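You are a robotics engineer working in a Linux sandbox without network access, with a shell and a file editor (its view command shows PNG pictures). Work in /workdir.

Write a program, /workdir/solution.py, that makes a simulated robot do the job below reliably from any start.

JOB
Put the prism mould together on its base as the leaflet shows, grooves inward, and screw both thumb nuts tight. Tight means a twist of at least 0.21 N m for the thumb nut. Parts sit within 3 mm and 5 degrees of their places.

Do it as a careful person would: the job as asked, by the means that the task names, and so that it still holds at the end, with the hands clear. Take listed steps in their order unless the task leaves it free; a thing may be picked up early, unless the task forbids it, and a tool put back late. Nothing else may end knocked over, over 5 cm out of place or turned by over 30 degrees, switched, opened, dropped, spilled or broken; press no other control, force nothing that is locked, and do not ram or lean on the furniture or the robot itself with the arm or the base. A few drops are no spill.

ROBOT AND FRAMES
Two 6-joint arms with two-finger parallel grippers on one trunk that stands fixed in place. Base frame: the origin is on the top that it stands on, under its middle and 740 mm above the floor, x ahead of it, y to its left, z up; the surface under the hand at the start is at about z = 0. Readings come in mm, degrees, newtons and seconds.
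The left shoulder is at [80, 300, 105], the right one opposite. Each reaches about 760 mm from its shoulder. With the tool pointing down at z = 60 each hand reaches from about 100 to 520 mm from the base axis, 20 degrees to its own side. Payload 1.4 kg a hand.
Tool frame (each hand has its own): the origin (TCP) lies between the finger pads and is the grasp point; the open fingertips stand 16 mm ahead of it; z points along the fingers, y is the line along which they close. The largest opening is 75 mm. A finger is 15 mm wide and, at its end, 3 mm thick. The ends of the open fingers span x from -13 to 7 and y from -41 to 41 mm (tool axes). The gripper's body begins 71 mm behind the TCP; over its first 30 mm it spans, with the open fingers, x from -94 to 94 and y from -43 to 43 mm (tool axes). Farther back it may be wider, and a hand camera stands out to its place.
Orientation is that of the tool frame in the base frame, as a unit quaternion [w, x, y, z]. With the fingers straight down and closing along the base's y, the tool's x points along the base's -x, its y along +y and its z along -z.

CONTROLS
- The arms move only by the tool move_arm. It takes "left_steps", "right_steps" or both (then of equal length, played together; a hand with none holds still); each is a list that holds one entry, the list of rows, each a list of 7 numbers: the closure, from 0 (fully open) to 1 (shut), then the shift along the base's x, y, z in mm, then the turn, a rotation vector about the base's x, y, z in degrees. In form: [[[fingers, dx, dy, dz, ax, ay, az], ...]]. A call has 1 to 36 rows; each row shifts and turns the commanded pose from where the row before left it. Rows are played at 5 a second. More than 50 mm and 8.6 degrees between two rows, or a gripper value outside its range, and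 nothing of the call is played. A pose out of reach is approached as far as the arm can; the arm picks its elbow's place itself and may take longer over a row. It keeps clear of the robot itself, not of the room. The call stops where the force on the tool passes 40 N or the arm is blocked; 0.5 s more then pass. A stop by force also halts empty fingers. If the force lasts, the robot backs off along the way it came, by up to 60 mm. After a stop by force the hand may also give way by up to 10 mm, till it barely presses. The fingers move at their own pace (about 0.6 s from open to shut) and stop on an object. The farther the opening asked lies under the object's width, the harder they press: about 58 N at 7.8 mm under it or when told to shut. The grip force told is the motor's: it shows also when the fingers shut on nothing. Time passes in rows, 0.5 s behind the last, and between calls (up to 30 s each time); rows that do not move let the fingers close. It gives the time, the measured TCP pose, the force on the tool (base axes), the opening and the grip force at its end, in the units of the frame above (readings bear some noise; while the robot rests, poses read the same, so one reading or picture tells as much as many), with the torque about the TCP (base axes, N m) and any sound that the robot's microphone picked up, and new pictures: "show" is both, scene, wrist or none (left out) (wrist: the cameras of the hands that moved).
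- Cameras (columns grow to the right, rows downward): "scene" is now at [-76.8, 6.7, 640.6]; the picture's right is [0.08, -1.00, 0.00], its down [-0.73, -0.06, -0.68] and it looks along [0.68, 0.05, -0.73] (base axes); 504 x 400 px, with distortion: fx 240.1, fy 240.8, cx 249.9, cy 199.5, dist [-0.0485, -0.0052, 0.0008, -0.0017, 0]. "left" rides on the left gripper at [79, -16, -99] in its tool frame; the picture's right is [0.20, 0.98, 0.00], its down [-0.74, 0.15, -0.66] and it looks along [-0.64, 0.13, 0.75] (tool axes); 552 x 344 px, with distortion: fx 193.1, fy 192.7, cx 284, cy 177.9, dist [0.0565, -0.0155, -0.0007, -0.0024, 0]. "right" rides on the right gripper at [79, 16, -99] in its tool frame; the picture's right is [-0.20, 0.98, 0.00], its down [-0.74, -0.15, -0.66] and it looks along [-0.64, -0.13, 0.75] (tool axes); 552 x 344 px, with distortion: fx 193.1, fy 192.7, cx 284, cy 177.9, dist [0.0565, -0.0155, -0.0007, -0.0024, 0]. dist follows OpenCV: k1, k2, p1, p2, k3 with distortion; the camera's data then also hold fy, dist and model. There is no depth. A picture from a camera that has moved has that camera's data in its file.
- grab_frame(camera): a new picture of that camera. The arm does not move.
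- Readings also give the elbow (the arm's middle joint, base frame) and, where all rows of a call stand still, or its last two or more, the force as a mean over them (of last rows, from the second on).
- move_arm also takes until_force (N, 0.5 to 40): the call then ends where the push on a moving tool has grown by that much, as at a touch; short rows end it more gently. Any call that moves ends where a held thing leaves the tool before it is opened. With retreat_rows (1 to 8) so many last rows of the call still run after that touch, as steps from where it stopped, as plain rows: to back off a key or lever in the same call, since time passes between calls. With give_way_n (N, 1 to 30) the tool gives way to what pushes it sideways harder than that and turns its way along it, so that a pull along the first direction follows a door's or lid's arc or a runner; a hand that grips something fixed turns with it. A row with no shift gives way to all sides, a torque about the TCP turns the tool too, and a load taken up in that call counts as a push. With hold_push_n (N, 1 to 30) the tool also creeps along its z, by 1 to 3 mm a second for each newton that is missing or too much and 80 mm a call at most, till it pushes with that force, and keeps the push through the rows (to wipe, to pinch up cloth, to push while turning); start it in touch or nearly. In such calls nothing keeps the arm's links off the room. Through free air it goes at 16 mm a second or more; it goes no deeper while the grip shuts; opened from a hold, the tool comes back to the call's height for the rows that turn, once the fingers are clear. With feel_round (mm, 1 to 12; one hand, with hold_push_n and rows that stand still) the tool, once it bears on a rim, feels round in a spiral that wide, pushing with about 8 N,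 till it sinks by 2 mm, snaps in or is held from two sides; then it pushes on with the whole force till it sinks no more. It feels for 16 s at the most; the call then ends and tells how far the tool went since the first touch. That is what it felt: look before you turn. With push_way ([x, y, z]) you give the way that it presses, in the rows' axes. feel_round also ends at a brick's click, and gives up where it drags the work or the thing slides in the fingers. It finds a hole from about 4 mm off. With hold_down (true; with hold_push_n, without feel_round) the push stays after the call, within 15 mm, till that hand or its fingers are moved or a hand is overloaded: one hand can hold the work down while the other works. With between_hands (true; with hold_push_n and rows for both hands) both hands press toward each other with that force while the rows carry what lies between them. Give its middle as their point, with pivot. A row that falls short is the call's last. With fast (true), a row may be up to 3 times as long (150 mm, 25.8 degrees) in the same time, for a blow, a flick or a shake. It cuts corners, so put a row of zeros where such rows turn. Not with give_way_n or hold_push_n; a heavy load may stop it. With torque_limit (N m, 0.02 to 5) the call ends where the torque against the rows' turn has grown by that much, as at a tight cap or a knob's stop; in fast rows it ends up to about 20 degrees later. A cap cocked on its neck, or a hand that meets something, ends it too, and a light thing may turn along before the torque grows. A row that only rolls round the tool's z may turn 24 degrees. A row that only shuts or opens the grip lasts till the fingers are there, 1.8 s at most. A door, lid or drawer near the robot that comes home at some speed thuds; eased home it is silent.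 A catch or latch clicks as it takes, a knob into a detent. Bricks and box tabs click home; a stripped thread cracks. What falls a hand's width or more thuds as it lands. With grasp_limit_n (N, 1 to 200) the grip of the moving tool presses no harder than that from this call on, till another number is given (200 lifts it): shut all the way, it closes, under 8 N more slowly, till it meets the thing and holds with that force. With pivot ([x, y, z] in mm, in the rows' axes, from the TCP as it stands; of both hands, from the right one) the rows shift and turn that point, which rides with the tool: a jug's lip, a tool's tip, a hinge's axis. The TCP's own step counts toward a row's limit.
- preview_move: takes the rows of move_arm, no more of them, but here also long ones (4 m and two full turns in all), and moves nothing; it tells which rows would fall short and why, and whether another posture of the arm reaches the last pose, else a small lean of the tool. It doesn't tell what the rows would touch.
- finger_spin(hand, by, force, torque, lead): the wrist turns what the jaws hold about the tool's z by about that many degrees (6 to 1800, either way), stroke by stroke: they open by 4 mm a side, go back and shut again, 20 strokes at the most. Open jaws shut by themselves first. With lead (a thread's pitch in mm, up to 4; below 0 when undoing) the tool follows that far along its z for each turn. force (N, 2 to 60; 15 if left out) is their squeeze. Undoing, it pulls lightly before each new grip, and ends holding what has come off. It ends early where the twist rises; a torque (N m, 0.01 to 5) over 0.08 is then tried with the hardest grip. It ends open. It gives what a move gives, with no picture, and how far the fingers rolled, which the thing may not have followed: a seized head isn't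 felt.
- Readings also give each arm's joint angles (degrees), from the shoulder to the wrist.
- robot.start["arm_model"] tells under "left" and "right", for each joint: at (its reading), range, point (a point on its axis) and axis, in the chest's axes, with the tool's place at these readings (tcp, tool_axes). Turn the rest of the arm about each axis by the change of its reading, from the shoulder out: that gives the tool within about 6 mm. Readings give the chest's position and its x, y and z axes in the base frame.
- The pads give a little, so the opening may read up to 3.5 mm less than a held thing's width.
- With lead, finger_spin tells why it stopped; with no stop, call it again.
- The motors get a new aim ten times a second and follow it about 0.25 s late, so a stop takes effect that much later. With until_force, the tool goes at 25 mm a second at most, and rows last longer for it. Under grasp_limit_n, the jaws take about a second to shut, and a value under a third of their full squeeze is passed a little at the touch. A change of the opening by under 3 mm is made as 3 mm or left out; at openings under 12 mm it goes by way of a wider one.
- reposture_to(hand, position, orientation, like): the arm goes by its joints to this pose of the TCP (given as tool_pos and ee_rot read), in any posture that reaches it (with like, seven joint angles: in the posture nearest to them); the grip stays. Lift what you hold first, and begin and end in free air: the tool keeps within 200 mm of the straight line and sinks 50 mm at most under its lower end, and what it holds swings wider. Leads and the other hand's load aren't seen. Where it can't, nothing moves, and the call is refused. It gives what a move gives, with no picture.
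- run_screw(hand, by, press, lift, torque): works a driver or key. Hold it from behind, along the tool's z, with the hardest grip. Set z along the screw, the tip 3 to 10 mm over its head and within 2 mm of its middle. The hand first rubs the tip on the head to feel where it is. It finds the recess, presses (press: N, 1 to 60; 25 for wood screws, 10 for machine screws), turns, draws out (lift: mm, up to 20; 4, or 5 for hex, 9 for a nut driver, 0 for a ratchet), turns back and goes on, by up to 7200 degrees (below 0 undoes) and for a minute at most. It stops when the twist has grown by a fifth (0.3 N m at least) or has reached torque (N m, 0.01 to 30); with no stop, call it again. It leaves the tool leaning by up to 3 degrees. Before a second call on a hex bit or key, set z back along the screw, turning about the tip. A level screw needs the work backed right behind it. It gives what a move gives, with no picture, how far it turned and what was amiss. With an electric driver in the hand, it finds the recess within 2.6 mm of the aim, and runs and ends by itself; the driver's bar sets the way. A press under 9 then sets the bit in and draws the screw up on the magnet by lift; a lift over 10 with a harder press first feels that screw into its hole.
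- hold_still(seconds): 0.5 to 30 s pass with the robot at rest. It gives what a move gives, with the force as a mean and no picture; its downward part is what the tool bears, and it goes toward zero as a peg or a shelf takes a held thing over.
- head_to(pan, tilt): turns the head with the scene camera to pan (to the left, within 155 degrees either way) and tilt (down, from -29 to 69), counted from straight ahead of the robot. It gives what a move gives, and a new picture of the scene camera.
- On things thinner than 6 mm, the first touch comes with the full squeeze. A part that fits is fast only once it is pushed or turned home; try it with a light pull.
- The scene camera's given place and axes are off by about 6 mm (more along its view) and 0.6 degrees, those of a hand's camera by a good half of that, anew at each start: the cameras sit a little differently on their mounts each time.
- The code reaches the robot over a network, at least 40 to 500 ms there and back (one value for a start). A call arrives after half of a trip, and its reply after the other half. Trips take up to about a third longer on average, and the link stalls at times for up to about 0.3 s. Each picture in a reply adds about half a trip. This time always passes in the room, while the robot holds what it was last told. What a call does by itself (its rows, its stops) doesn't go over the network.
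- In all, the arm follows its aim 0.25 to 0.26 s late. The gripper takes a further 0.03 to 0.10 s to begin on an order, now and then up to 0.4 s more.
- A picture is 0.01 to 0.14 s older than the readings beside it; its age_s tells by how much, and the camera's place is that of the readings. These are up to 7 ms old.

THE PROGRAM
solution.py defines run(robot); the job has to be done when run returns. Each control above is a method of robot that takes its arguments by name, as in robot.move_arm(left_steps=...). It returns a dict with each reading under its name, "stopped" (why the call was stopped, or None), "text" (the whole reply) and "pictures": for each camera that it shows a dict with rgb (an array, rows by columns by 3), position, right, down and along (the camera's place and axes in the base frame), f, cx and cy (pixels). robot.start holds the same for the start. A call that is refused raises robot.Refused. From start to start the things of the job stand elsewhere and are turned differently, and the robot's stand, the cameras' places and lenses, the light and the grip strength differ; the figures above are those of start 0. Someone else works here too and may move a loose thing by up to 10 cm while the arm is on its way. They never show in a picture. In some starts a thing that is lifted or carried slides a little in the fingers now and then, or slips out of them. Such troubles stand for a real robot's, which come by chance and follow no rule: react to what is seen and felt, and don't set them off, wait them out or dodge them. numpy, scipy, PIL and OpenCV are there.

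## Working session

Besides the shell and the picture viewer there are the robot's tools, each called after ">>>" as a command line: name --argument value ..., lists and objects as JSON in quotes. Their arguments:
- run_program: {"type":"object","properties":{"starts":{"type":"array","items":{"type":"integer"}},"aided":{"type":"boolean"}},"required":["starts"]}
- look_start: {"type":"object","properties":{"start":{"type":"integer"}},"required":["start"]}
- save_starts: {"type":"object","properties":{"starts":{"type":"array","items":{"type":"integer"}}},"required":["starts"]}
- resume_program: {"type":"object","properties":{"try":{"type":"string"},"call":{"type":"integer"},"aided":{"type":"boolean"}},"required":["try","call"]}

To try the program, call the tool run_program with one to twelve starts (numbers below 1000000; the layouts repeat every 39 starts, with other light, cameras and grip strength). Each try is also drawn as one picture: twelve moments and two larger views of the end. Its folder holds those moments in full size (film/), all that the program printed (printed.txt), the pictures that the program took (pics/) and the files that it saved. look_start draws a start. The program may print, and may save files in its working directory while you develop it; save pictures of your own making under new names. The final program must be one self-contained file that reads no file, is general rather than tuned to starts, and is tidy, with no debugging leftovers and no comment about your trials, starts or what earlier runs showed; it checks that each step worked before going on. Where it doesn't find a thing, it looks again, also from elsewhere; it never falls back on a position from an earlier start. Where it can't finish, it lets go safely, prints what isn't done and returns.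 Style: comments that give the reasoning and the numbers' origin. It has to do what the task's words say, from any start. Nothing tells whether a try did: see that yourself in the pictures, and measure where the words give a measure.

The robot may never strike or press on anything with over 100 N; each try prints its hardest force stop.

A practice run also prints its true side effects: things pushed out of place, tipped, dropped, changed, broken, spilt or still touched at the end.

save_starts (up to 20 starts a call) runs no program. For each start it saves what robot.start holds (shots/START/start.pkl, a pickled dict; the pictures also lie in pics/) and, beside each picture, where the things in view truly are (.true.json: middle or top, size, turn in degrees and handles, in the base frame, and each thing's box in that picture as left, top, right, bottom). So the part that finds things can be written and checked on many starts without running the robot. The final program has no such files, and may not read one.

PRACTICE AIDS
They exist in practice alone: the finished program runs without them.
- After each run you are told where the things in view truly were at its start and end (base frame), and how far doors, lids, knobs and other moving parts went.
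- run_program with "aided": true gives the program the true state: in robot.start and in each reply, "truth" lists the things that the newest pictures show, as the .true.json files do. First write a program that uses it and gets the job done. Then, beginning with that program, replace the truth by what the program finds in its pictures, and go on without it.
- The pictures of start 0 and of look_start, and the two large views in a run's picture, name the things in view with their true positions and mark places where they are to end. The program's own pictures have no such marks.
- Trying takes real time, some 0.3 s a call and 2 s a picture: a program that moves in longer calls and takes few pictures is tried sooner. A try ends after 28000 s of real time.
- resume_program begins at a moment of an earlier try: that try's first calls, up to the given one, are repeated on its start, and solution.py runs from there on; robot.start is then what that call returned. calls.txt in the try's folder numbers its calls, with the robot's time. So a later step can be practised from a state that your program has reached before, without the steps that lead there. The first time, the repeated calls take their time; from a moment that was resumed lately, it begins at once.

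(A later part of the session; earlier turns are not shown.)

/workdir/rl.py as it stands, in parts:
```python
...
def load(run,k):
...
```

```bash
cd /workdir; cat devrun.py; cat dropdata.py; cat t39.py; cat rl.py; cat sm.sh; cat ed.py; cat mock.py | head -120
```

```text
"""dev wrapper: logging, truth"""
import main, pickle, time, traceback, re, os, copy, sys, io, builtins
from main import *
from dv import *
LOG=[None]; OUT=[]
def log(*a):
    s=' '.join(map(str,a)); LOG[0].write(s+'\n'); LOG[0].flush()
    if re.match('Trouble|Not done|Traceback',s): builtins.print('c%d'%JOB[0].robot.n,s[:150] if s[:5]!='Trace' else s[-500:])
main.print=log
class Rec:
    def __init__(s,r): s._r=r; s.start=r.start; s.Refused=r.Refused; s.n=0; s.truth=r.start.get('truth'); s.t=0; s.log=[]
    def __getattr__(s,k):
        f=getattr(s._r,k)
        def g(**kw):
            job=JOB[0]
            if k=='move_arm' and DROP[0] is not None:
                name=[a for a in kw if a.endswith('_steps')][0]; rows=kw[name][0]; arm=getattr(job,name[:-6])
                if arm.held and len(rows)>2:
                    if DROP[0]>=len(rows): DROP[0]-=len(rows)
                    else:
                        n=DROP[0]; DROP[0]=None; c=1-(arm.opening+9)/75
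                        rows=(rows[:n]+[[c,*r[1:]] for r in rows[n:n+3]])[:35]+[[c,0,0,0,0,0,0]]
                        f(**{name:[rows]}); s.n+=1; r=f(**{name:[[[1,0,0,0,0,0,0]]*3]}); s.n+=1
                        log('FORCED DROP',arm.held.kind,n)
                        return dict(r,stopped='the held thing left the tool (forced)')
            r=f(**kw); s.n+=1; s.t=r.get('t',s.t)
            if r.get('truth'): s.truth=r['truth']
            s.log.append((k,kw,{a:b for a,b in r.items() if a!='pictures'}))
            t=[l for l in r['text'].split('\n') if not re.match(r'(t:|left_|right_|chest|head|left joints|right joints|picture|truth|stops so far)',l)]
            if t and k!='grab_frame': log('   TEXT',s.n,k,str(t)[:400])
            return r
        return g
N=[0]; JOB=[None]; DROP=[None]
class P(pickle.Pickler):
    def persistent_id(s,o):
        if isinstance(o,Rec): return 'robot'
        if isinstance(o,Shape):
            for k,v in SHAPES.items():
                if v is o: return k
        if isinstance(o,dict) and 'rgb' in o and 'along' in o: return 'none'
class U(pickle.Unpickler):
    robot=None
    def persistent_load(s,k): return s.robot if k=='robot' else SHAPES.get(k)
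def snapshot(job):
    f=io.BytesIO(); P(f).dump(job); return f.getvalue()
def restore(b,robot=None):
    u=U(io.BytesIO(b)); u.robot=robot; return u.load()
_correct=View.correct
def correct(self,groups,*a,**k):
    job=JOB[0]; wanted=[t for g in groups for t in g]
    if job is None: return _correct(self,groups,*a,**k)
    n=N[0]; N[0]+=1; arm=self.camera.parent; ix=lambda t: job.parts.index(t) if t in job.parts else -1
    pickle.dump(dict(job=snapshot(job),arm=arm and arm.name,ids=[[ix(t) for t in g] for g in groups],jolts={ix(t):j for t,j in dict((a and a[0]) or {}).items()},rgb=cv2.imencode('.png',self.rgb)[1],focal=self.focal,centre=self.centre,dist=self.dist,call=job.robot.n,truth=job.robot.truth),open('looks/%03d.pkl'%n,'wb'))
    pre=self.camera.pose; f=_correct(self,groups,*a,**k); d=step_between(pre,self.camera.pose)
    if wanted:
        self.last=lastfit(self,wanted); cv2.imwrite('looks/%03d.jpg'%n,draw(self,2)[...,::-1],[1,90])
    log('    [%d c%d t%.0f %s] %s | %s'%(n,job.robot.n,job.robot.t,arm.name[0] if arm else 's',d.round(1),' '.join('%s%d:%.2f'%(t.kind[0].upper() if t.parent is arm else t.kind[0],t.marks,t.match) for t in wanted if t.marks>9)))
    return f
View.correct=correct
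_persist=Job.persist; K=[0]
def persist(self,action):
    pickle.dump(dict(job=snapshot(self),call=self.robot.n),open('looks/step_%d.pkl'%K[0],'wb')); log('CALL',self.robot.n,'t',self.robot.t,'step',K[0]); K[0]+=1
    _persist(self,action)
    log('   truth',[t for t in truth_things(self.robot.truth or []) if t[0]=='base' or abs(t[2]-60)<150])
Job.persist=persist
def go(robot,body=None,resume=None):
    os.makedirs('looks',exist_ok=True); r=Rec(robot); t0=time.time(); LOG[0]=open('dev.txt','w')
    try:
        if resume:
            d=pickle.load(open(resume,'rb')); job=restore(d['job'],r); r.n=d['call']
        else: job=Job(r)
        JOB[0]=job; (body or Job.assemble)(job)
    except Exception: log(traceback.format_exc())
    pickle.dump(r.log,open('log.pkl','wb'))
    log('real s',time.time()-t0,'cpu',time.process_time())

def seed(job):
    p=job.robot.start['left_tool_pos']+job.robot.start['right_tool_pos']; return int(sum(abs(a)*10*(i+1) for i,a in enumerate(p)))
from devrun import *
import main,random
C=[0]
def shot(job,view,tag,**k):
    pickle.dump(dict(job=snapshot(job),arm=view.camera.parent and view.camera.parent.name,rgb=cv2.imencode('.png',view.rgb)[1],focal=view.focal,centre=view.centre,dist=view.dist,truth=job.robot.truth,**k),open('looks/drop%d_%s.pkl'%(C[0],tag),'wb'))
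def drop(job,step,rng):
    try:
        part,plan=job.fetch(step); kind=part.kind; DROP[0]=rng.randint(3,34)
        try: job.insert(plan.arm,part,lambda: job.seat(step)@upright(yaw=plan.seat_turn)); job.placed[step]=part; DROP[0]=None; return
        except Trouble as e: log('dropped',e)
        DROP[0]=None
        job.recover(); job.park(*job.arms); C[0]+=1
        pic=job.robot.grab_frame(camera='scene')['pictures']['scene']; shot(job,View(pic,job.scene,job.things),'s',kind=kind)
        D=job.dropped_at; log('DROPPED',kind,D[:3,3],yaw_of(D),[(t['centre'],t.get('yaw'),t.get('tilt')) for t in job.robot.truth if kind in t['name']])
        arm=plan.arm
        for i,pan in enumerate((0,70)):
            yaw=np.arctan2(*(D[:2,3]-arm.points[0,:2])[::-1])/RAD+pan*arm.side
            job.look_from(arm,upright(*D[:2,3],0,yaw)); job.look(arm); shot(job,job.view(arm),'h%d'%i,kind=kind)
    except Trouble as e: log('Trouble:',e); job.recover()
def body(job):
    rng=random.Random(seed(job)); typ=TYPES.get(seed(job),seed(job)%4); log('TYPE',typ,seed(job))
    job.survey()
    P=lambda s: job.persist(partial(job.place,s)); D=lambda s: drop(job,s,rng)
    S=STEPS
    if typ==0:
        for s in (S[1],S[0],S[6],S[7],S[7],S[9],S[9]): D(s)
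    else:
        P(S[0]); P(S[1])
        if typ==1: D(S[2]); P(S[3]); D(S[4]); D(S[5]); D(S[6])
        if typ==2: P(S[2]); P(S[3]); D(S[4]); D(S[5]); D(S[6]); D(S[9]); D(S[7])
        if typ==3:
            for s in S[2:7]: P(s)
            for s in (S[7],S[8],S[9],S[9]): D(s)
    job.park(*job.arms)
TYPES={}
import pickle as _p
for i,s in enumerate((2,4,5,6,7,9,10,11,13,14,16,18)):
    st=_p.load(open('/workdir/shots/%d/start.pkl'%s,'rb')); p=st['left_tool_pos']+st['right_tool_pos']
    TYPES[int(sum(abs(a)*10*(i+1) for i,a in enumerate(p)))]=(0,1,2,0,1,2,0,1,2,3,3,3)[i]
from rl import *
import os
D=[]
for run in sorted(glob.glob('runs/025_*'),key=lambda s:int(s.split('start')[1])):
    prev=None
    for f in sorted(glob.glob(run+'/looks/drop*_s.pkl')):
        d=pickle.load(open(f,'rb')); job=devrun.restore(d['job']); k=d['kind']; at=job.dropped_at
        known=[t.pose[:2,3] for t in job.things if t.kind==k]+[x[3]['centre'][:2] for x in D if x[0]==run and x[2]==k]
        c=[t for t in d['truth'] if k in t['name'] and 'tray' not in t['name'] and t['name'].split()[-1]==k and all(norm(np.array(t['centre'][:2])-p)>9 for p in known)]
        if not c: print(run,f[-10:],k,'not in view',at[:3,3]); continue
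        t=min(c,key=lambda t:norm(np.array(t['centre'][:2])-at[:2,3]))
        D.append((run,f,k,t)); rel=carry(inv(job.base.pose),t['centre'])
        print(run[9:],f[-7:-6],k,'from',at[:3,3].round(),'moved',(np.array(t['centre'][:2])-at[:2,3]).round(),'z',t['centre'][2],'tilt',t['tilt'],'dyaw',round((t['yaw']+90-yaw_of(at)+90)%180-90) if k in('wall','plate','hopper') else '','BASE' if (np.abs(rel[:2])<(120,150)).all() else '',rel[:2].round() if (np.abs(rel[:2])<(120,150)).all() else '')
pickle.dump(D,open('drops.pkl','wb'))
"""reload a look"""
import sys,pickle,glob,numpy as np
sys.path.insert(0,'/workdir')
import devrun, main; from main import *; from dv import *; from builtins import print
main.print=lambda *a:None
def load(run,k):
    d=pickle.load(open(f'runs/{run}/looks/%03d.pkl'%k,'rb')); job=devrun.restore(d['job'])
    arm=getattr(job,d['arm'])
    pic=dict(f=d['focal'][0],fy=d['focal'][1],cx=d['centre'][0]+.5,cy=d['centre'][1]+.5,dist=d['dist'],rgb=cv2.imdecode(d['rgb'],1))
    view=View(pic,arm.camera,job.things)
    for piece in gripper_pieces(arm.opening): view.block(carry(inv(arm.camera.local),piece),3)
    groups=[[job.parts[i] if i>=0 else arm.fingers for i in g] for g in d['ids']]
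    jolts={job.parts[i]:j for i,j in d['jolts'].items()}
    return d,job,arm,view,groups,jolts
def crop(view,wanted,box,k=5):
    view.last=lastfit(view,wanted); im=draw(view,k); x0,y0,x1,y1=box
    return im[y0*k:y1*k,x0*k:x1*k]
for d in runs/$1_start*; do f=$d/dev.txt; echo "== $d entered: $(awk '/^STEP/{if(n)printf "%s%d ",k,n; n=0; k=substr($2,3,1)} /entered/{n++} END{printf "%s%d",k,n}' $f) | $(tail -1 $f | cut -c1-40)"; grep -B1 TIGHT $f | grep -v '^--' | awk '/twist/{t=$2} /TIGHT/{printf "%s %d:%s  ",$2,$3,t} END{print ""}'; grep -n "Trouble\|Not done\|Traceback\|jolt" $f | cut -c1-110; done
def sub(f,a,b):
    p='/workdir/src/'+f; t=open(p).read(); assert t.count(a)==1,(f,a,t.count(a)); open(p,'w').write(t.replace(a,b))
"""dry run against a crude robot, to catch slips of the pen"""
import main,pickle,numpy as np,devrun,os,sys,json
from main import *
S=sys.argv[1] if len(sys.argv)>1 else '19'
st=pickle.load(open(f'shots/{S}/start.pkl','rb'))
pk=pickle.load(open(f'runs/017_start{S}/parked.pkl','rb'))
class R:
    Refused=RuntimeError
    def __init__(s):
        s.start=dict(st); s.start['pictures']=dict(st['pictures'],scene=pk[0][1]); s.arms={n:Arm(s,n,Belief()) for n in('left','right')}; s.q={n:a.reading for n,a in s.arms.items()}; s.w={n:75 for n in s.q}; s.tw=0
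    def reply(s):
        r=dict(s.start); r.update(stopped=None,text='')
        for n,a in s.arms.items():
            rd=(s.q[n]+Arm.FLEX*a.aim)/(1+Arm.FLEX); T=a.forward(rd)[0][0]; q=np.insert(rd,2,0); x,y,z,w=Rotation.from_matrix(T[:3,:3]).as_quat()
            r[n+'_tool_pos']=T[:3,3]; r[n+'_ee_rot']=[w,x,y,z]; r[n+'_joint angles']=q.tolist(); r[n+'_grip_width']=s.w[n]; r[n+'_torque']=[0,0,s.tw]
        return r
    def grab_frame(s,camera): return s.reply()
    def move_arm(s,show=None,**k):
        for n,a in s.arms.items():
            rows=k.get(n+'_steps',[[]])[0]
            if rows: s.tw=s.tw+.15 if len(rows)==2 and abs(rows[0][6])>1 else 0
            for row in rows:
                a.aim=a.inverse(nudge(a.forward(a.aim)[0][0],np.array(row[1:]))[None])[0]
                A=devrun.JOB[0].arms[n=='right']; mid=a.aim-A.middle(s.q[n])[0]+A.band[:,0]; f=np.array(Arm.FRICTION)
                s.q[n]=np.clip(s.q[n],mid-f,mid+f); s.w[n]=max(75*(1-row[0]),W[0])
        return s.reply()
W=[0]
_g=Job.grasp
def grasp(self,arm,part,*a): W[0]=HANDLING[part.kind].width; _g(self,arm,part,*a)
Job.grasp=grasp
def correct(s,g,j=(),**k):
    for t in sum(g,[]): t.match=1
    return sum(g,[])
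View.correct=correct
_f=View.face
View.face=lambda s,t: _f(s,t) if s.camera.parent is None else False
os.makedirs('/tmp/m',exist_ok=True); os.chdir('/tmp/m'); devrun.go(R())
```

```bash
cd /workdir; python t39.py; ls runs | tail -30
```

```text
start2 1 plate from [316.  18.  66.] moved [10. 25.] z 16.0 tilt 90 dyaw 66 BASE [ 17. -48.]
start2 2 plate from [213. 387. 141.] moved [-9. -5.] z 10.0 tilt 90 dyaw -15  
start2 3 hopper from [311.  99. 120.] moved [ -4. -12.] z 97.0 tilt 12 dyaw -1 BASE [ 1. -4.]
start2 4 collar from [248. -91. 136.] moved [-10. -26.] z 16.0 tilt 0 dyaw   
start2 5 collar from [309. -25. 106.] moved [-57.  28.] z 20.0 tilt 90 dyaw  BASE [-55. -88.]
start2 6 nut from [302. -55. 141.] moved [ 14. -97.] z 12.0 tilt 180 dyaw   
start2 7 nut from [309. -24. 106.] moved [-29.   7.] z 18.0 tilt 0 dyaw  BASE [ -27. -108.]
start4 1 wall from [409. 207.  95.] moved [-16.  38.] z 18.0 tilt 90 dyaw -63  
start4 2 wall from [298.  51. 118.] moved [-8.  5.] z 50.0 tilt 15 dyaw -89 BASE [-31.   1.]
start5 1 wall from [342. 167. 128.] moved [ 6. 37.] z 15.0 tilt 71 dyaw -79  
start5 2 wall from [446. 331. 123.] moved [2. 4.] z 24.0 tilt 0 dyaw -89  
runs/025_start5 rop3_s.pkl hopper not in view [445.64 331.44 123.32]
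start5 4 nut from [304. -69. 106.] moved [2. 2.] z 98.0 tilt 0 dyaw  BASE [   1. -115.]
runs/025_start5 rop5_s.pkl collar not in view [303.58 -68.77 106.11]
start6 1 plate from [327. -21.  91.] moved [ 1. 18.] z 21.0 tilt 104 dyaw 0 BASE [  9. -52.]
start6 2 plate from [274. 294. 142.] moved [-22.  27.] z 24.0 tilt 0 dyaw -23  
start6 3 hopper from [328.  57. 125.] moved [-17.  -9.] z 34.0 tilt 4 dyaw 0 BASE [-8.  1.]
start6 4 collar from [325. -69. 109.] moved [-10.  -1.] z 49.0 tilt 3 dyaw  BASE [  -9. -118.]
start6 5 collar from [ 290. -241.  130.] moved [9. 3.] z 16.0 tilt 0 dyaw   
start6 6 nut from [ 330. -221.  134.] moved [ 56. -91.] z 12.0 tilt 0 dyaw   
start6 7 nut from [ 350. -186.  134.] moved [-10. -49.] z 12.0 tilt 0 dyaw   
start7 1 wall from [367. 256.  92.] moved [-26.  47.] z 18.0 tilt 91 dyaw -50  
start7 2 wall from [271.  94. 128.] moved [26. 41.] z 55.0 tilt 90 dyaw -57 BASE [15. 48.]
start7 3 hopper from [ 378. -194.  147.] moved [-15. -33.] z 22.0 tilt 3 dyaw -1  
start9 1 wall from [316. 294. 126.] moved [-12.  35.] z 28.0 tilt 3 dyaw -67  
start9 2 wall from [395. 343. 129.] moved [-20.  43.] z 9.0 tilt 90 dyaw -73  
start9 3 hopper from [286.  99. 153.] moved [ -2. -31.] z 64.0 tilt 0 dyaw 3 BASE [ 11. -17.]
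start9 4 collar from [ 238. -110.  134.] moved [ -3. -26.] z 16.0 tilt 0 dyaw   
start10 1 plate from [ 232. -107.  148.] moved [  2. -59.] z 14.0 tilt 91 dyaw -37  
start10 2 plate from [287. 175.  34.] moved [ 1. -4.] z 30.0 tilt 0 dyaw 0 BASE [-3. 81.]
start10 3 hopper from [289. 101. 132.] moved [-23. -14.] z 71.0 tilt 22 dyaw -5 BASE [-15.  -4.]
start10 4 collar from [233. -97. 132.] moved [-6. -9.] z 16.0 tilt 0 dyaw   
start11 1 wall from [383.  33.  86.] moved [74.  8.] z 5.0 tilt 90 dyaw 81  
start11 2 wall from [327. 112. 132.] moved [ 8. 50.] z 30.0 tilt 0 dyaw -62 BASE [ 32. 128.]
start11 3 wall from [356. 124. 130.] moved [26. 62.] z 16.0 tilt 90 dyaw 83 BASE [ 80. 149.]
start11 4 hopper from [ 414. -267.  142.] moved [ -5. -14.] z 22.0 tilt 3 dyaw 0  
start13 1 wall from [327. 111. 131.] moved [49. -0.] z 55.0 tilt 90 dyaw -52 BASE [63. 62.]
start13 2 wall from [250.  46. 129.] moved [-24.  11.] z 20.0 tilt 92 dyaw -69 BASE [-89.  14.]
start13 3 hopper from [402. -89. 146.] moved [   5. -136.] z 24.0 tilt 3 dyaw 0  
start13 4 nut from [321. -73. 130.] moved [ 10. -32.] z 13.0 tilt 90 dyaw   
start13 5 collar from [321. -71. 109.] moved [-5.  1.] z 22.0 tilt 0 dyaw  BASE [  -4. -116.]
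start14 1 collar from [313. -41. 107.] moved [3. 1.] z 90.0 tilt 0 dyaw  BASE [   5. -116.]
start14 2 collar from [274.  94. 132.] moved [-73. -70.] z 12.0 tilt 0 dyaw  BASE [-112.  -59.]
start14 3 nut from [310. -39. 108.] moved [ 6. -2.] z 98.0 tilt 0 dyaw  BASE [   7. -117.]
start14 4 nut from [ 275. -331.  132.] moved [19. -3.] z 12.0 tilt 0 dyaw   
start16 1 collar from [305. -81. 110.] moved [54.  6.] z 20.0 tilt 90 dyaw  BASE [  54. -106.]
start16 2 nut from [304. -78. 112.] moved [-29. -31.] z 8.0 tilt 0 dyaw  BASE [ -26. -148.]
start16 3 nut from [305. -79. 110.] moved [-161.   46.] z 8.0 tilt 0 dyaw   
start18 1 collar from [ 304. -160.  133.] moved [-13.  -9.] z 16.0 tilt 0 dyaw   
start18 2 nut from [ 312. -283.  133.] moved [-21. -19.] z 12.0 tilt 0 dyaw   
start18 3 nut from [ 287. -376.  120.] moved [-1. -7.] z 12.0 tilt 0 dyaw   
022_start0
022_start1
022_start3
022_start42
023_start0
023_start1
023_start3
023_start42
024_start48
024_start49
024_start50
024_start51
024_start52
024_start53
024_start54
024_start55
024_start56
024_start57
025_start10
025_start11
025_start13
025_start14
025_start16
025_start18
025_start2
025_start4
025_start5
025_start6
025_start7
025_start9
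```

```bash
cd /workdir; cat dv.py; cat > t40.py <<'E'
from rl import *
D=pickle.load(open('drops.pkl','rb'))
ims=[]
for run,f,k,t in D:
    if k in sys.argv[1].split(','):
        d=pickle.load(open(f.replace('_s.pkl','_h0.pkl'),'rb')) if glob.glob(f.replace('_s.pkl','_h0.pkl')) else None
        if d is None: continue
        im=cv2.imdecode(d['rgb'],1)[...,::-1].copy()
        cv2.putText(im,run[9:]+' '+f[-7:-6]+' '+k+' z%.0f t%d'%(t['centre'][2],t['tilt']),(5,15),0,.5,(0,0,255),1)
        ims.append(im)
while len(ims)%3: ims.append(ims[0]*0)
cv2.imwrite('v/m.png',np.vstack([np.hstack(ims[i:i+3]) for i in range(0,len(ims),3)]))
E
python t40.py plate,wall
```

```text
import numpy as np, cv2, pickle, json
np.set_printoptions(precision=2,suppress=True,linewidth=220)
def draw(view,k=2,last=None):
    wanted,m,trust=last or view.last
    im=view.rgb.copy(); 
    im=cv2.resize(im,None,fx=k,fy=k,interpolation=cv2.INTER_CUBIC)
    cs,_=cv2.findContours(cv2.resize(view.blocked,None,fx=k,fy=k,interpolation=cv2.INTER_NEAREST),cv2.RETR_LIST,1); cv2.drawContours(im,cs,-1,(255,0,255),1)
    for p,w in zip(m.pixel,trust): cv2.circle(im,tuple(int(a) for a in ((p+.5)*k-.5)*16),16 if k<5 else 24,(0,255,0) if w>.5 else (255,0,0),-1,cv2.LINE_AA,4)
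    return im
def sheet(name,ims,cols=2):
    ims=list(ims)
    while len(ims)%cols: ims.append(np.zeros_like(ims[0]))
    cv2.imwrite(name,np.vstack([np.hstack(ims[i:i+cols]) for i in range(0,len(ims),cols)])[...,::-1])
def truth_things(tr):
    """kind, x, y, z (underside), yaw in my frames"""
    out=[]
    for t in tr:
        n=t['name']; x,y,z=t['centre']; a=t.get('yaw',0); z=t.get('foot_top_z',[0])[0]
        k={'prism mould base':'base','mould wall':'wall','grooved end plate':'plate','filling hopper':'hopper','spacer collar':'collar','thumb nut':'nut'}.get(n)
        if not k: continue
        if k in('base','hopper'): a=(a+180)%180-90
        if k=='plate': a=(a+90)%180-90-90
        out.append((k,x,y,z,a))
    return out
def lastfit(view,wanted):
    m=view.marks(wanted,view.belief.x)
    if not len(m): return wanted,m,np.zeros(0)
    o,s=view.edges(m,2); merit=s**2/(s**2+25)*(s/(s.max(1,keepdims=True)+1e-6))**.7
    sc=(merit*np.exp(-.5*(o/.6)**2)).max(1)
    return wanted,m,sc/(sc+.1)
```

View /workdir/v/m.png

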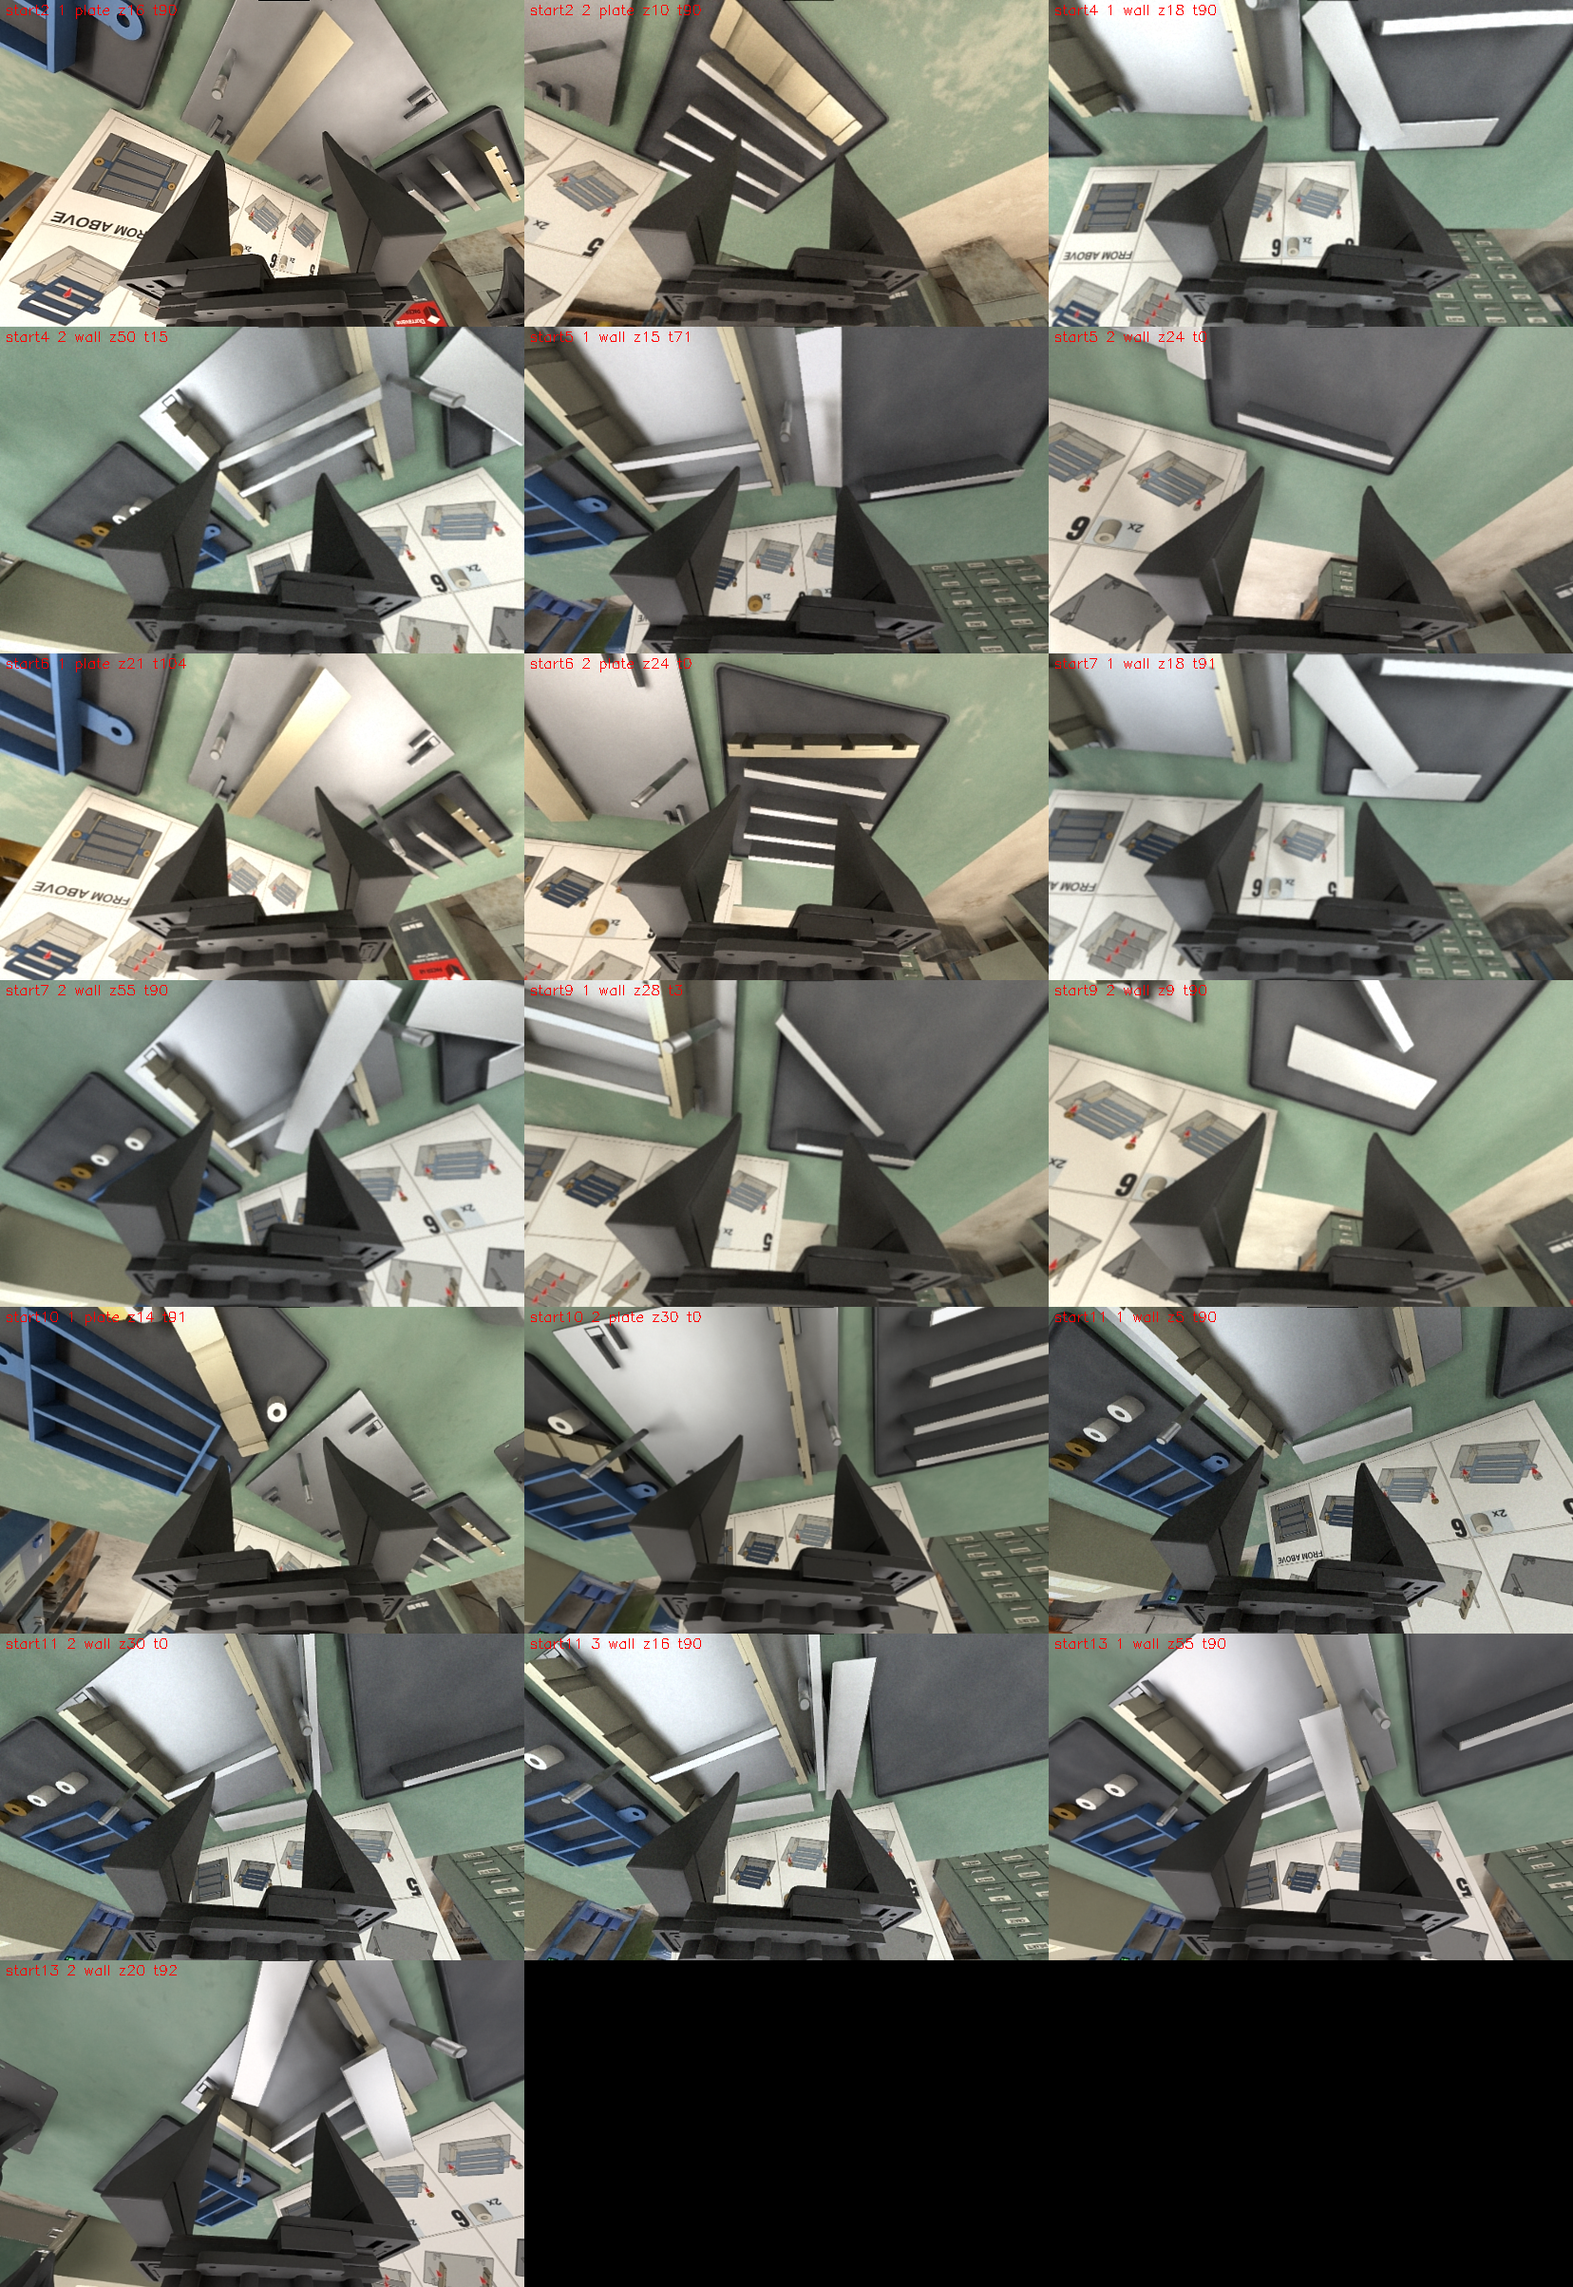

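```bash
cd /workdir; for f in runs/0{18,19,20,21,22,23,24,25}_*/dev.txt; do awk -v f=$f '/^STEP/{s=$0} /Trouble/{ if ($0 !~ /forced/) print substr(f,6,12), s, $0}' $f; done | cut -c1-170; ls runs | cut -c1-3 | uniq -c
```

```text
019_start15/ STEP ('nut', 1) Trouble: stopped in row 24 (left hand): the held thing left the tool; the commanded pose is now the measured one
019_start15/ STEP ('nut', 1) Trouble: stopped in row 24 (left hand): the held thing left the tool; the commanded pose is now the measured one
019_start15/ STEP ('nut', 1) Trouble: stopped in row 24 (left hand): the held thing left the tool; the commanded pose is now the measured one
019_start15/ STEP ('nut', 1) Trouble: stopped in row 25 (left hand): the held thing left the tool; the commanded pose is now the measured one
019_start15/ STEP ('nut', 1) Trouble: stopped in row 25 (left hand): the held thing left the tool; the commanded pose is now the measured one
019_start15/ STEP ('nut', 1) Trouble: stopped in row 26 (left hand): the held thing left the tool; the commanded pose is now the measured one
019_start19/ STEP ('wall', -25.0) Trouble: stopped in row 5 (left hand): the held thing left the tool; the commanded pose is now the measured one
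019_start19/ STEP ('wall', -25.0) Trouble: not found: wall
019_start19/ STEP ('wall', -25.0) Trouble: the fingers closed to 0 mm on the wall
019_start19/ STEP ('wall', -25.0) Trouble: the wall is not where it was expected
019_start19/ STEP ('wall', -25.0) Trouble: the fingers closed to 0 mm on the wall
019_start19/ STEP ('wall', -25.0) Trouble: the fingers closed to 0 mm on the wall
019_start22/ STEP ('plate', -1) Trouble: the plate does not go in
019_start22/ STEP ('nut', 1) Trouble: stopped in row 32 (left hand): the held thing left the tool; the commanded pose is now the measured one
019_start22/ STEP ('nut', 1) Trouble: stopped in row 32 (left hand): the held thing left the tool; the commanded pose is now the measured one
019_start22/ STEP ('nut', 1) Trouble: stopped in row 33 (left hand): the held thing left the tool; the commanded pose is now the measured one
019_start22/ STEP ('nut', 1) Trouble: stopped in row 33 (left hand): the held thing left the tool; the commanded pose is now the measured one
019_start22/ STEP ('nut', 1) Trouble: stopped in row 34 (left hand): the held thing left the tool; the commanded pose is now the measured one
019_start22/ STEP ('nut', 1) Trouble: stopped in row 24 (right hand): the held thing left the tool; the commanded pose is now the measured one
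019_start35/ STEP ('nut', 1) Trouble: stopped in row 34 (left hand): the held thing left the tool; the commanded pose is now the measured one
019_start35/ STEP ('nut', 1) Trouble: stopped in row 34 (left hand): the held thing left the tool; the commanded pose is now the measured one
019_start35/ STEP ('nut', 1) Trouble: stopped in row 30 (right hand): the held thing left the tool; the commanded pose is now the measured one
019_start35/ STEP ('nut', 1) Trouble: stopped in row 35 (left hand): the held thing left the tool; the commanded pose is now the measured one
019_start35/ STEP ('nut', 1) Trouble: stopped in row 30 (right hand): the held thing left the tool; the commanded pose is now the measured one
019_start35/ STEP ('nut', 1) Trouble: stopped in row 29 (right hand): the held thing left the tool; the commanded pose is now the measured one
020_start41/ STEP ('collar', -1) Trouble: the collar is not where it was expected
020_start43/ STEP ('plate', -1) Trouble: stopped in row 6 (right hand): the held thing left the tool; the commanded pose is now the measured one
020_start44/ STEP ('collar', -1) Trouble: the collar is not where it was expected
020_start46/ STEP ('collar', 1) Trouble: a pose was out of reach
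022_start1/d STEP ('wall', -75.0) Trouble: no hand can take the wall to its place
022_start1/d STEP ('wall', -75.0) Trouble: no hand can take the wall to its place
022_start1/d STEP ('wall', -75.0) Trouble: no hand can take the wall to its place
022_start1/d STEP ('wall', -75.0) Trouble: no hand can take the wall to its place
022_start1/d STEP ('wall', -75.0) Trouble: a pose was out of reach
022_start3/d STEP ('wall', -25.0) Trouble: no hand can take the wall to its place
022_start3/d STEP ('wall', -25.0) Trouble: no hand can take the wall to its place
022_start3/d STEP ('wall', -25.0) Trouble: no hand can take the wall to its place
022_start3/d STEP ('wall', -25.0) Trouble: no hand can take the wall to its place
022_start3/d STEP ('wall', -25.0) Trouble: no hand can take the wall to its place
022_start3/d STEP ('wall', -25.0) Trouble: no hand can take the wall to its place
022_start3/d STEP ('wall', -25.0)     raise Trouble('six attempts have failed')
022_start3/d STEP ('wall', -25.0) main.Trouble: six attempts have failed
022_start42/ STEP ('wall', -75.0) Trouble: the fingers closed to 0 mm on the wall
022_start42/ STEP ('wall', -75.0) Trouble: the wall is not where it was expected
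022_start42/ STEP ('wall', -75.0) Trouble: the wall is not where it was expected
022_start42/ STEP ('wall', -75.0) Trouble: the wall is not where it was expected
022_start42/ STEP ('wall', -75.0) Trouble: the fingers closed to 0 mm on the wall
022_start42/ STEP ('wall', -75.0) Trouble: the wall is not where it was expected
022_start42/ STEP ('wall', -75.0)     raise Trouble('six attempts have failed')
022_start42/ STEP ('wall', -75.0) main.Trouble: six attempts have failed
023_start3/d STEP ('plate', -1) Trouble: the plate does not go in
023_start3/d STEP ('wall', -75.0) Trouble: stopped in row 4 (left hand): the held thing left the tool; the commanded pose is now the measured one
023_start3/d STEP ('wall', -75.0) Trouble: a pose was out of reach
023_start3/d STEP ('wall', -75.0) Trouble: the base is not where it was expected
023_start3/d STEP ('wall', -75.0) Trouble: the base is not where it was expected
023_start3/d STEP ('wall', -75.0) Trouble: the base is not where it was expected
023_start3/d STEP ('wall', -75.0) Trouble: the base is not where it was expected
023_start3/d STEP ('wall', -75.0)     raise Trouble('six attempts have failed')
023_start3/d STEP ('wall', -75.0) main.Trouble: six attempts have failed
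023_start42/ STEP ('wall', -75.0) Trouble: the wall does not go down to its seat
023_start42/ STEP ('wall', -75.0) Trouble: a pose was out of reach
024_start48/ STEP ('plate', 1) Trouble: stopped in row 26 (left hand): the held thing left the tool; the commanded pose is now the measured one
024_start48/ STEP ('plate', 1) Trouble: stopped in row 4 (left hand): the force on the tool passed its limit at 51 N (the readings are from after the stop); the commanded
024_start48/ STEP ('plate', 1) Trouble: stopped in row 5 (left hand): the force on the tool passed its limit at 58 N (the readings are from after the stop); the commanded
024_start48/ STEP ('plate', 1) Trouble: the plate does not go in
024_start48/ STEP ('plate', 1) Trouble: the plate does not go in
024_start48/ STEP ('plate', 1) Trouble: the plate does not go in
024_start49/ STEP ('plate', 1) Trouble: a pose was out of reach
024_start49/ STEP ('wall', -25.0) Trouble: the wall does not go down to its seat
024_start49/ STEP ('nut', 1) Trouble: stopped in row 5 (right hand): the arm was blocked (hand on something outside); the commanded pose is now the measured one
024_start49/ STEP ('nut', 1) Trouble: stopped in row 5 (right hand): the arm was blocked (hand on something outside); the commanded pose is now the measured one
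024_start50/ STEP ('wall', -25.0) Trouble: the wall is not where it was expected
024_start50/ STEP ('wall', -25.0) Trouble: the wall is not where it was expected
024_start50/ STEP ('wall', -25.0) Trouble: the wall is not where it was expected
024_start50/ STEP ('wall', -25.0) Trouble: the wall is not where it was expected
024_start50/ STEP ('wall', -25.0) Trouble: the wall is not where it was expected
024_start50/ STEP ('wall', -25.0) Trouble: the wall is not where it was expected
024_start51/ STEP ('hopper', 0) Trouble: the hopper does not go down to its seat
024_start51/ STEP ('nut', -1) Trouble: the nut is not where it was expected
024_start52/ STEP ('nut', -1) Trouble: stopped in row 5 (right hand): the held thing left the tool; the commanded pose is now the measured one
024_start52/ STEP ('nut', -1) Trouble: the nut is not where it was expected
024_start54/ STEP ('nut', -1) Trouble: stopped in row 8 (right hand): the held thing left the tool; the commanded pose is now the measured one
024_start54/ STEP ('nut', 1) Trouble: a pose was out of reach
024_start54/ STEP ('nut', 1) Trouble: a pose was out of reach
024_start55/ STEP ('collar', 1) Trouble: stopped in row 6 (left hand): the held thing left the tool; the commanded pose is now the measured one
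024_start56/ STEP ('collar', 1) Trouble: a pose was out of reach
024_start56/ STEP ('nut', 1) Trouble: the nut is not where it was expected
024_start57/ STEP ('plate', -1) Trouble: stopped in row 6 (right hand): the held thing left the tool; the commanded pose is now the measured one
024_start57/ STEP ('hopper', 0) Trouble: the hopper does not go down to its seat
024_start57/ STEP ('nut', -1) Trouble: stopped in row 9 (right hand): the held thing left the tool; the commanded pose is now the measured one
024_start57/ STEP ('nut', -1) Trouble: the nut is not where it was expected
024_start57/ STEP ('nut', -1) Trouble: the nut is not where it was expected
024_start57/ STEP ('nut', -1) Trouble: the nut is not where it was expected
024_start57/ STEP ('nut', -1) Trouble: the nut is not where it was expected
024_start57/ STEP ('nut', -1) Trouble: the nut is not where it was expected
025_start10/  Trouble: the hand does not get round the collar
025_start10/  Trouble: the hand does not get round the nut
025_start10/  Trouble: the hand does not get round the nut
025_start11/ STEP ('plate', -1) Trouble: stopped in row 6 (right hand): the held thing left the tool; the commanded pose is now the measured one
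025_start16/ STEP ('wall', 75.0) Trouble: stopped in row 6 (left hand): the held thing left the tool; the commanded pose is now the measured one
025_start16/ STEP ('wall', -75.0) Trouble: the wall does not go down to its seat
025_start16/ STEP ('hopper', 0) Trouble: the collar is not where it was expected
025_start18/ STEP ('wall', -25.0) Trouble: stopped in row 7 (left hand): the held thing left the tool; the commanded pose is now the measured one
025_start18/ STEP ('hopper', 0) Trouble: the collar is not where it was expected
025_start4/d STEP ('wall', 25.0) Trouble: the wall is not where it was expected
025_start4/d STEP ('wall', 25.0) Trouble: stopped in row 6 (right hand): the held thing left the tool; the commanded pose is now the measured one
025_start5/d STEP ('wall', 25.0) Trouble: a pose is out of reach
025_start7/d STEP ('wall', 25.0) Trouble: the wall is not where it was expected
025_start9/d STEP ('wall', 25.0) Trouble: the nut is not where it was expected
      1 002
      1 004
      1 005
      1 006
      1 007
      1 008
      1 009
      1 010
      1 011
      1 012
      1 013
      1 014
      1 015
      1 016
     12 017
      1 018
      4 019
      8 020
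      2 021
      4 022
      4 023
     10 024
     12 025awk: fatal: cannot open file `runs/018_*/dev.txt' for reading: No such file or directory
awk: fatal: cannot open file `runs/021_*/dev.txt' for reading: No such file or directory
```

```bash
cd /workdir; python t40.py collar,nut,hopper; python - <<'E'
import pickle
D=pickle.load(open('/workdir/drops.pkl','rb'))
for r in D[:2]+D[4:6]+D[7:8]: print(r[3])
E
```

```text
{'name': 'grooved end plate', 'centre': [326.0, 43.0, 16.0], 'size': [12.0, 190.0, 40.0], 'yaw': -22.0, 'tilt': 90, 'foot_top_z': [10.0, 22.0]}
{'name': 'grooved end plate', 'centre': [204.0, 382.0, 10.0], 'size': [12.0, 190.0, 40.0], 'yaw': -5.0, 'tilt': 90, 'foot_top_z': [4.0, 16.0]}
{'name': 'spacer collar', 'centre': [252.0, 3.0, 20.0], 'size': [22.0, 22.0, 24.0], 'yaw': 177.0, 'tilt': 90, 'foot_top_z': [6.0, 35.0]}
{'name': 'thumb nut', 'centre': [316.0, -152.0, 12.0], 'size': [28.0, 28.0, 16.0], 'yaw': -68.0, 'tilt': 180, 'foot_top_z': [4.0, 20.0]}
{'name': 'mould wall', 'centre': [393.0, 245.0, 18.0], 'size': [167.0, 10.0, 40.0], 'yaw': -148.0, 'tilt': 90, 'foot_top_z': [12.0, 24.0]}
```

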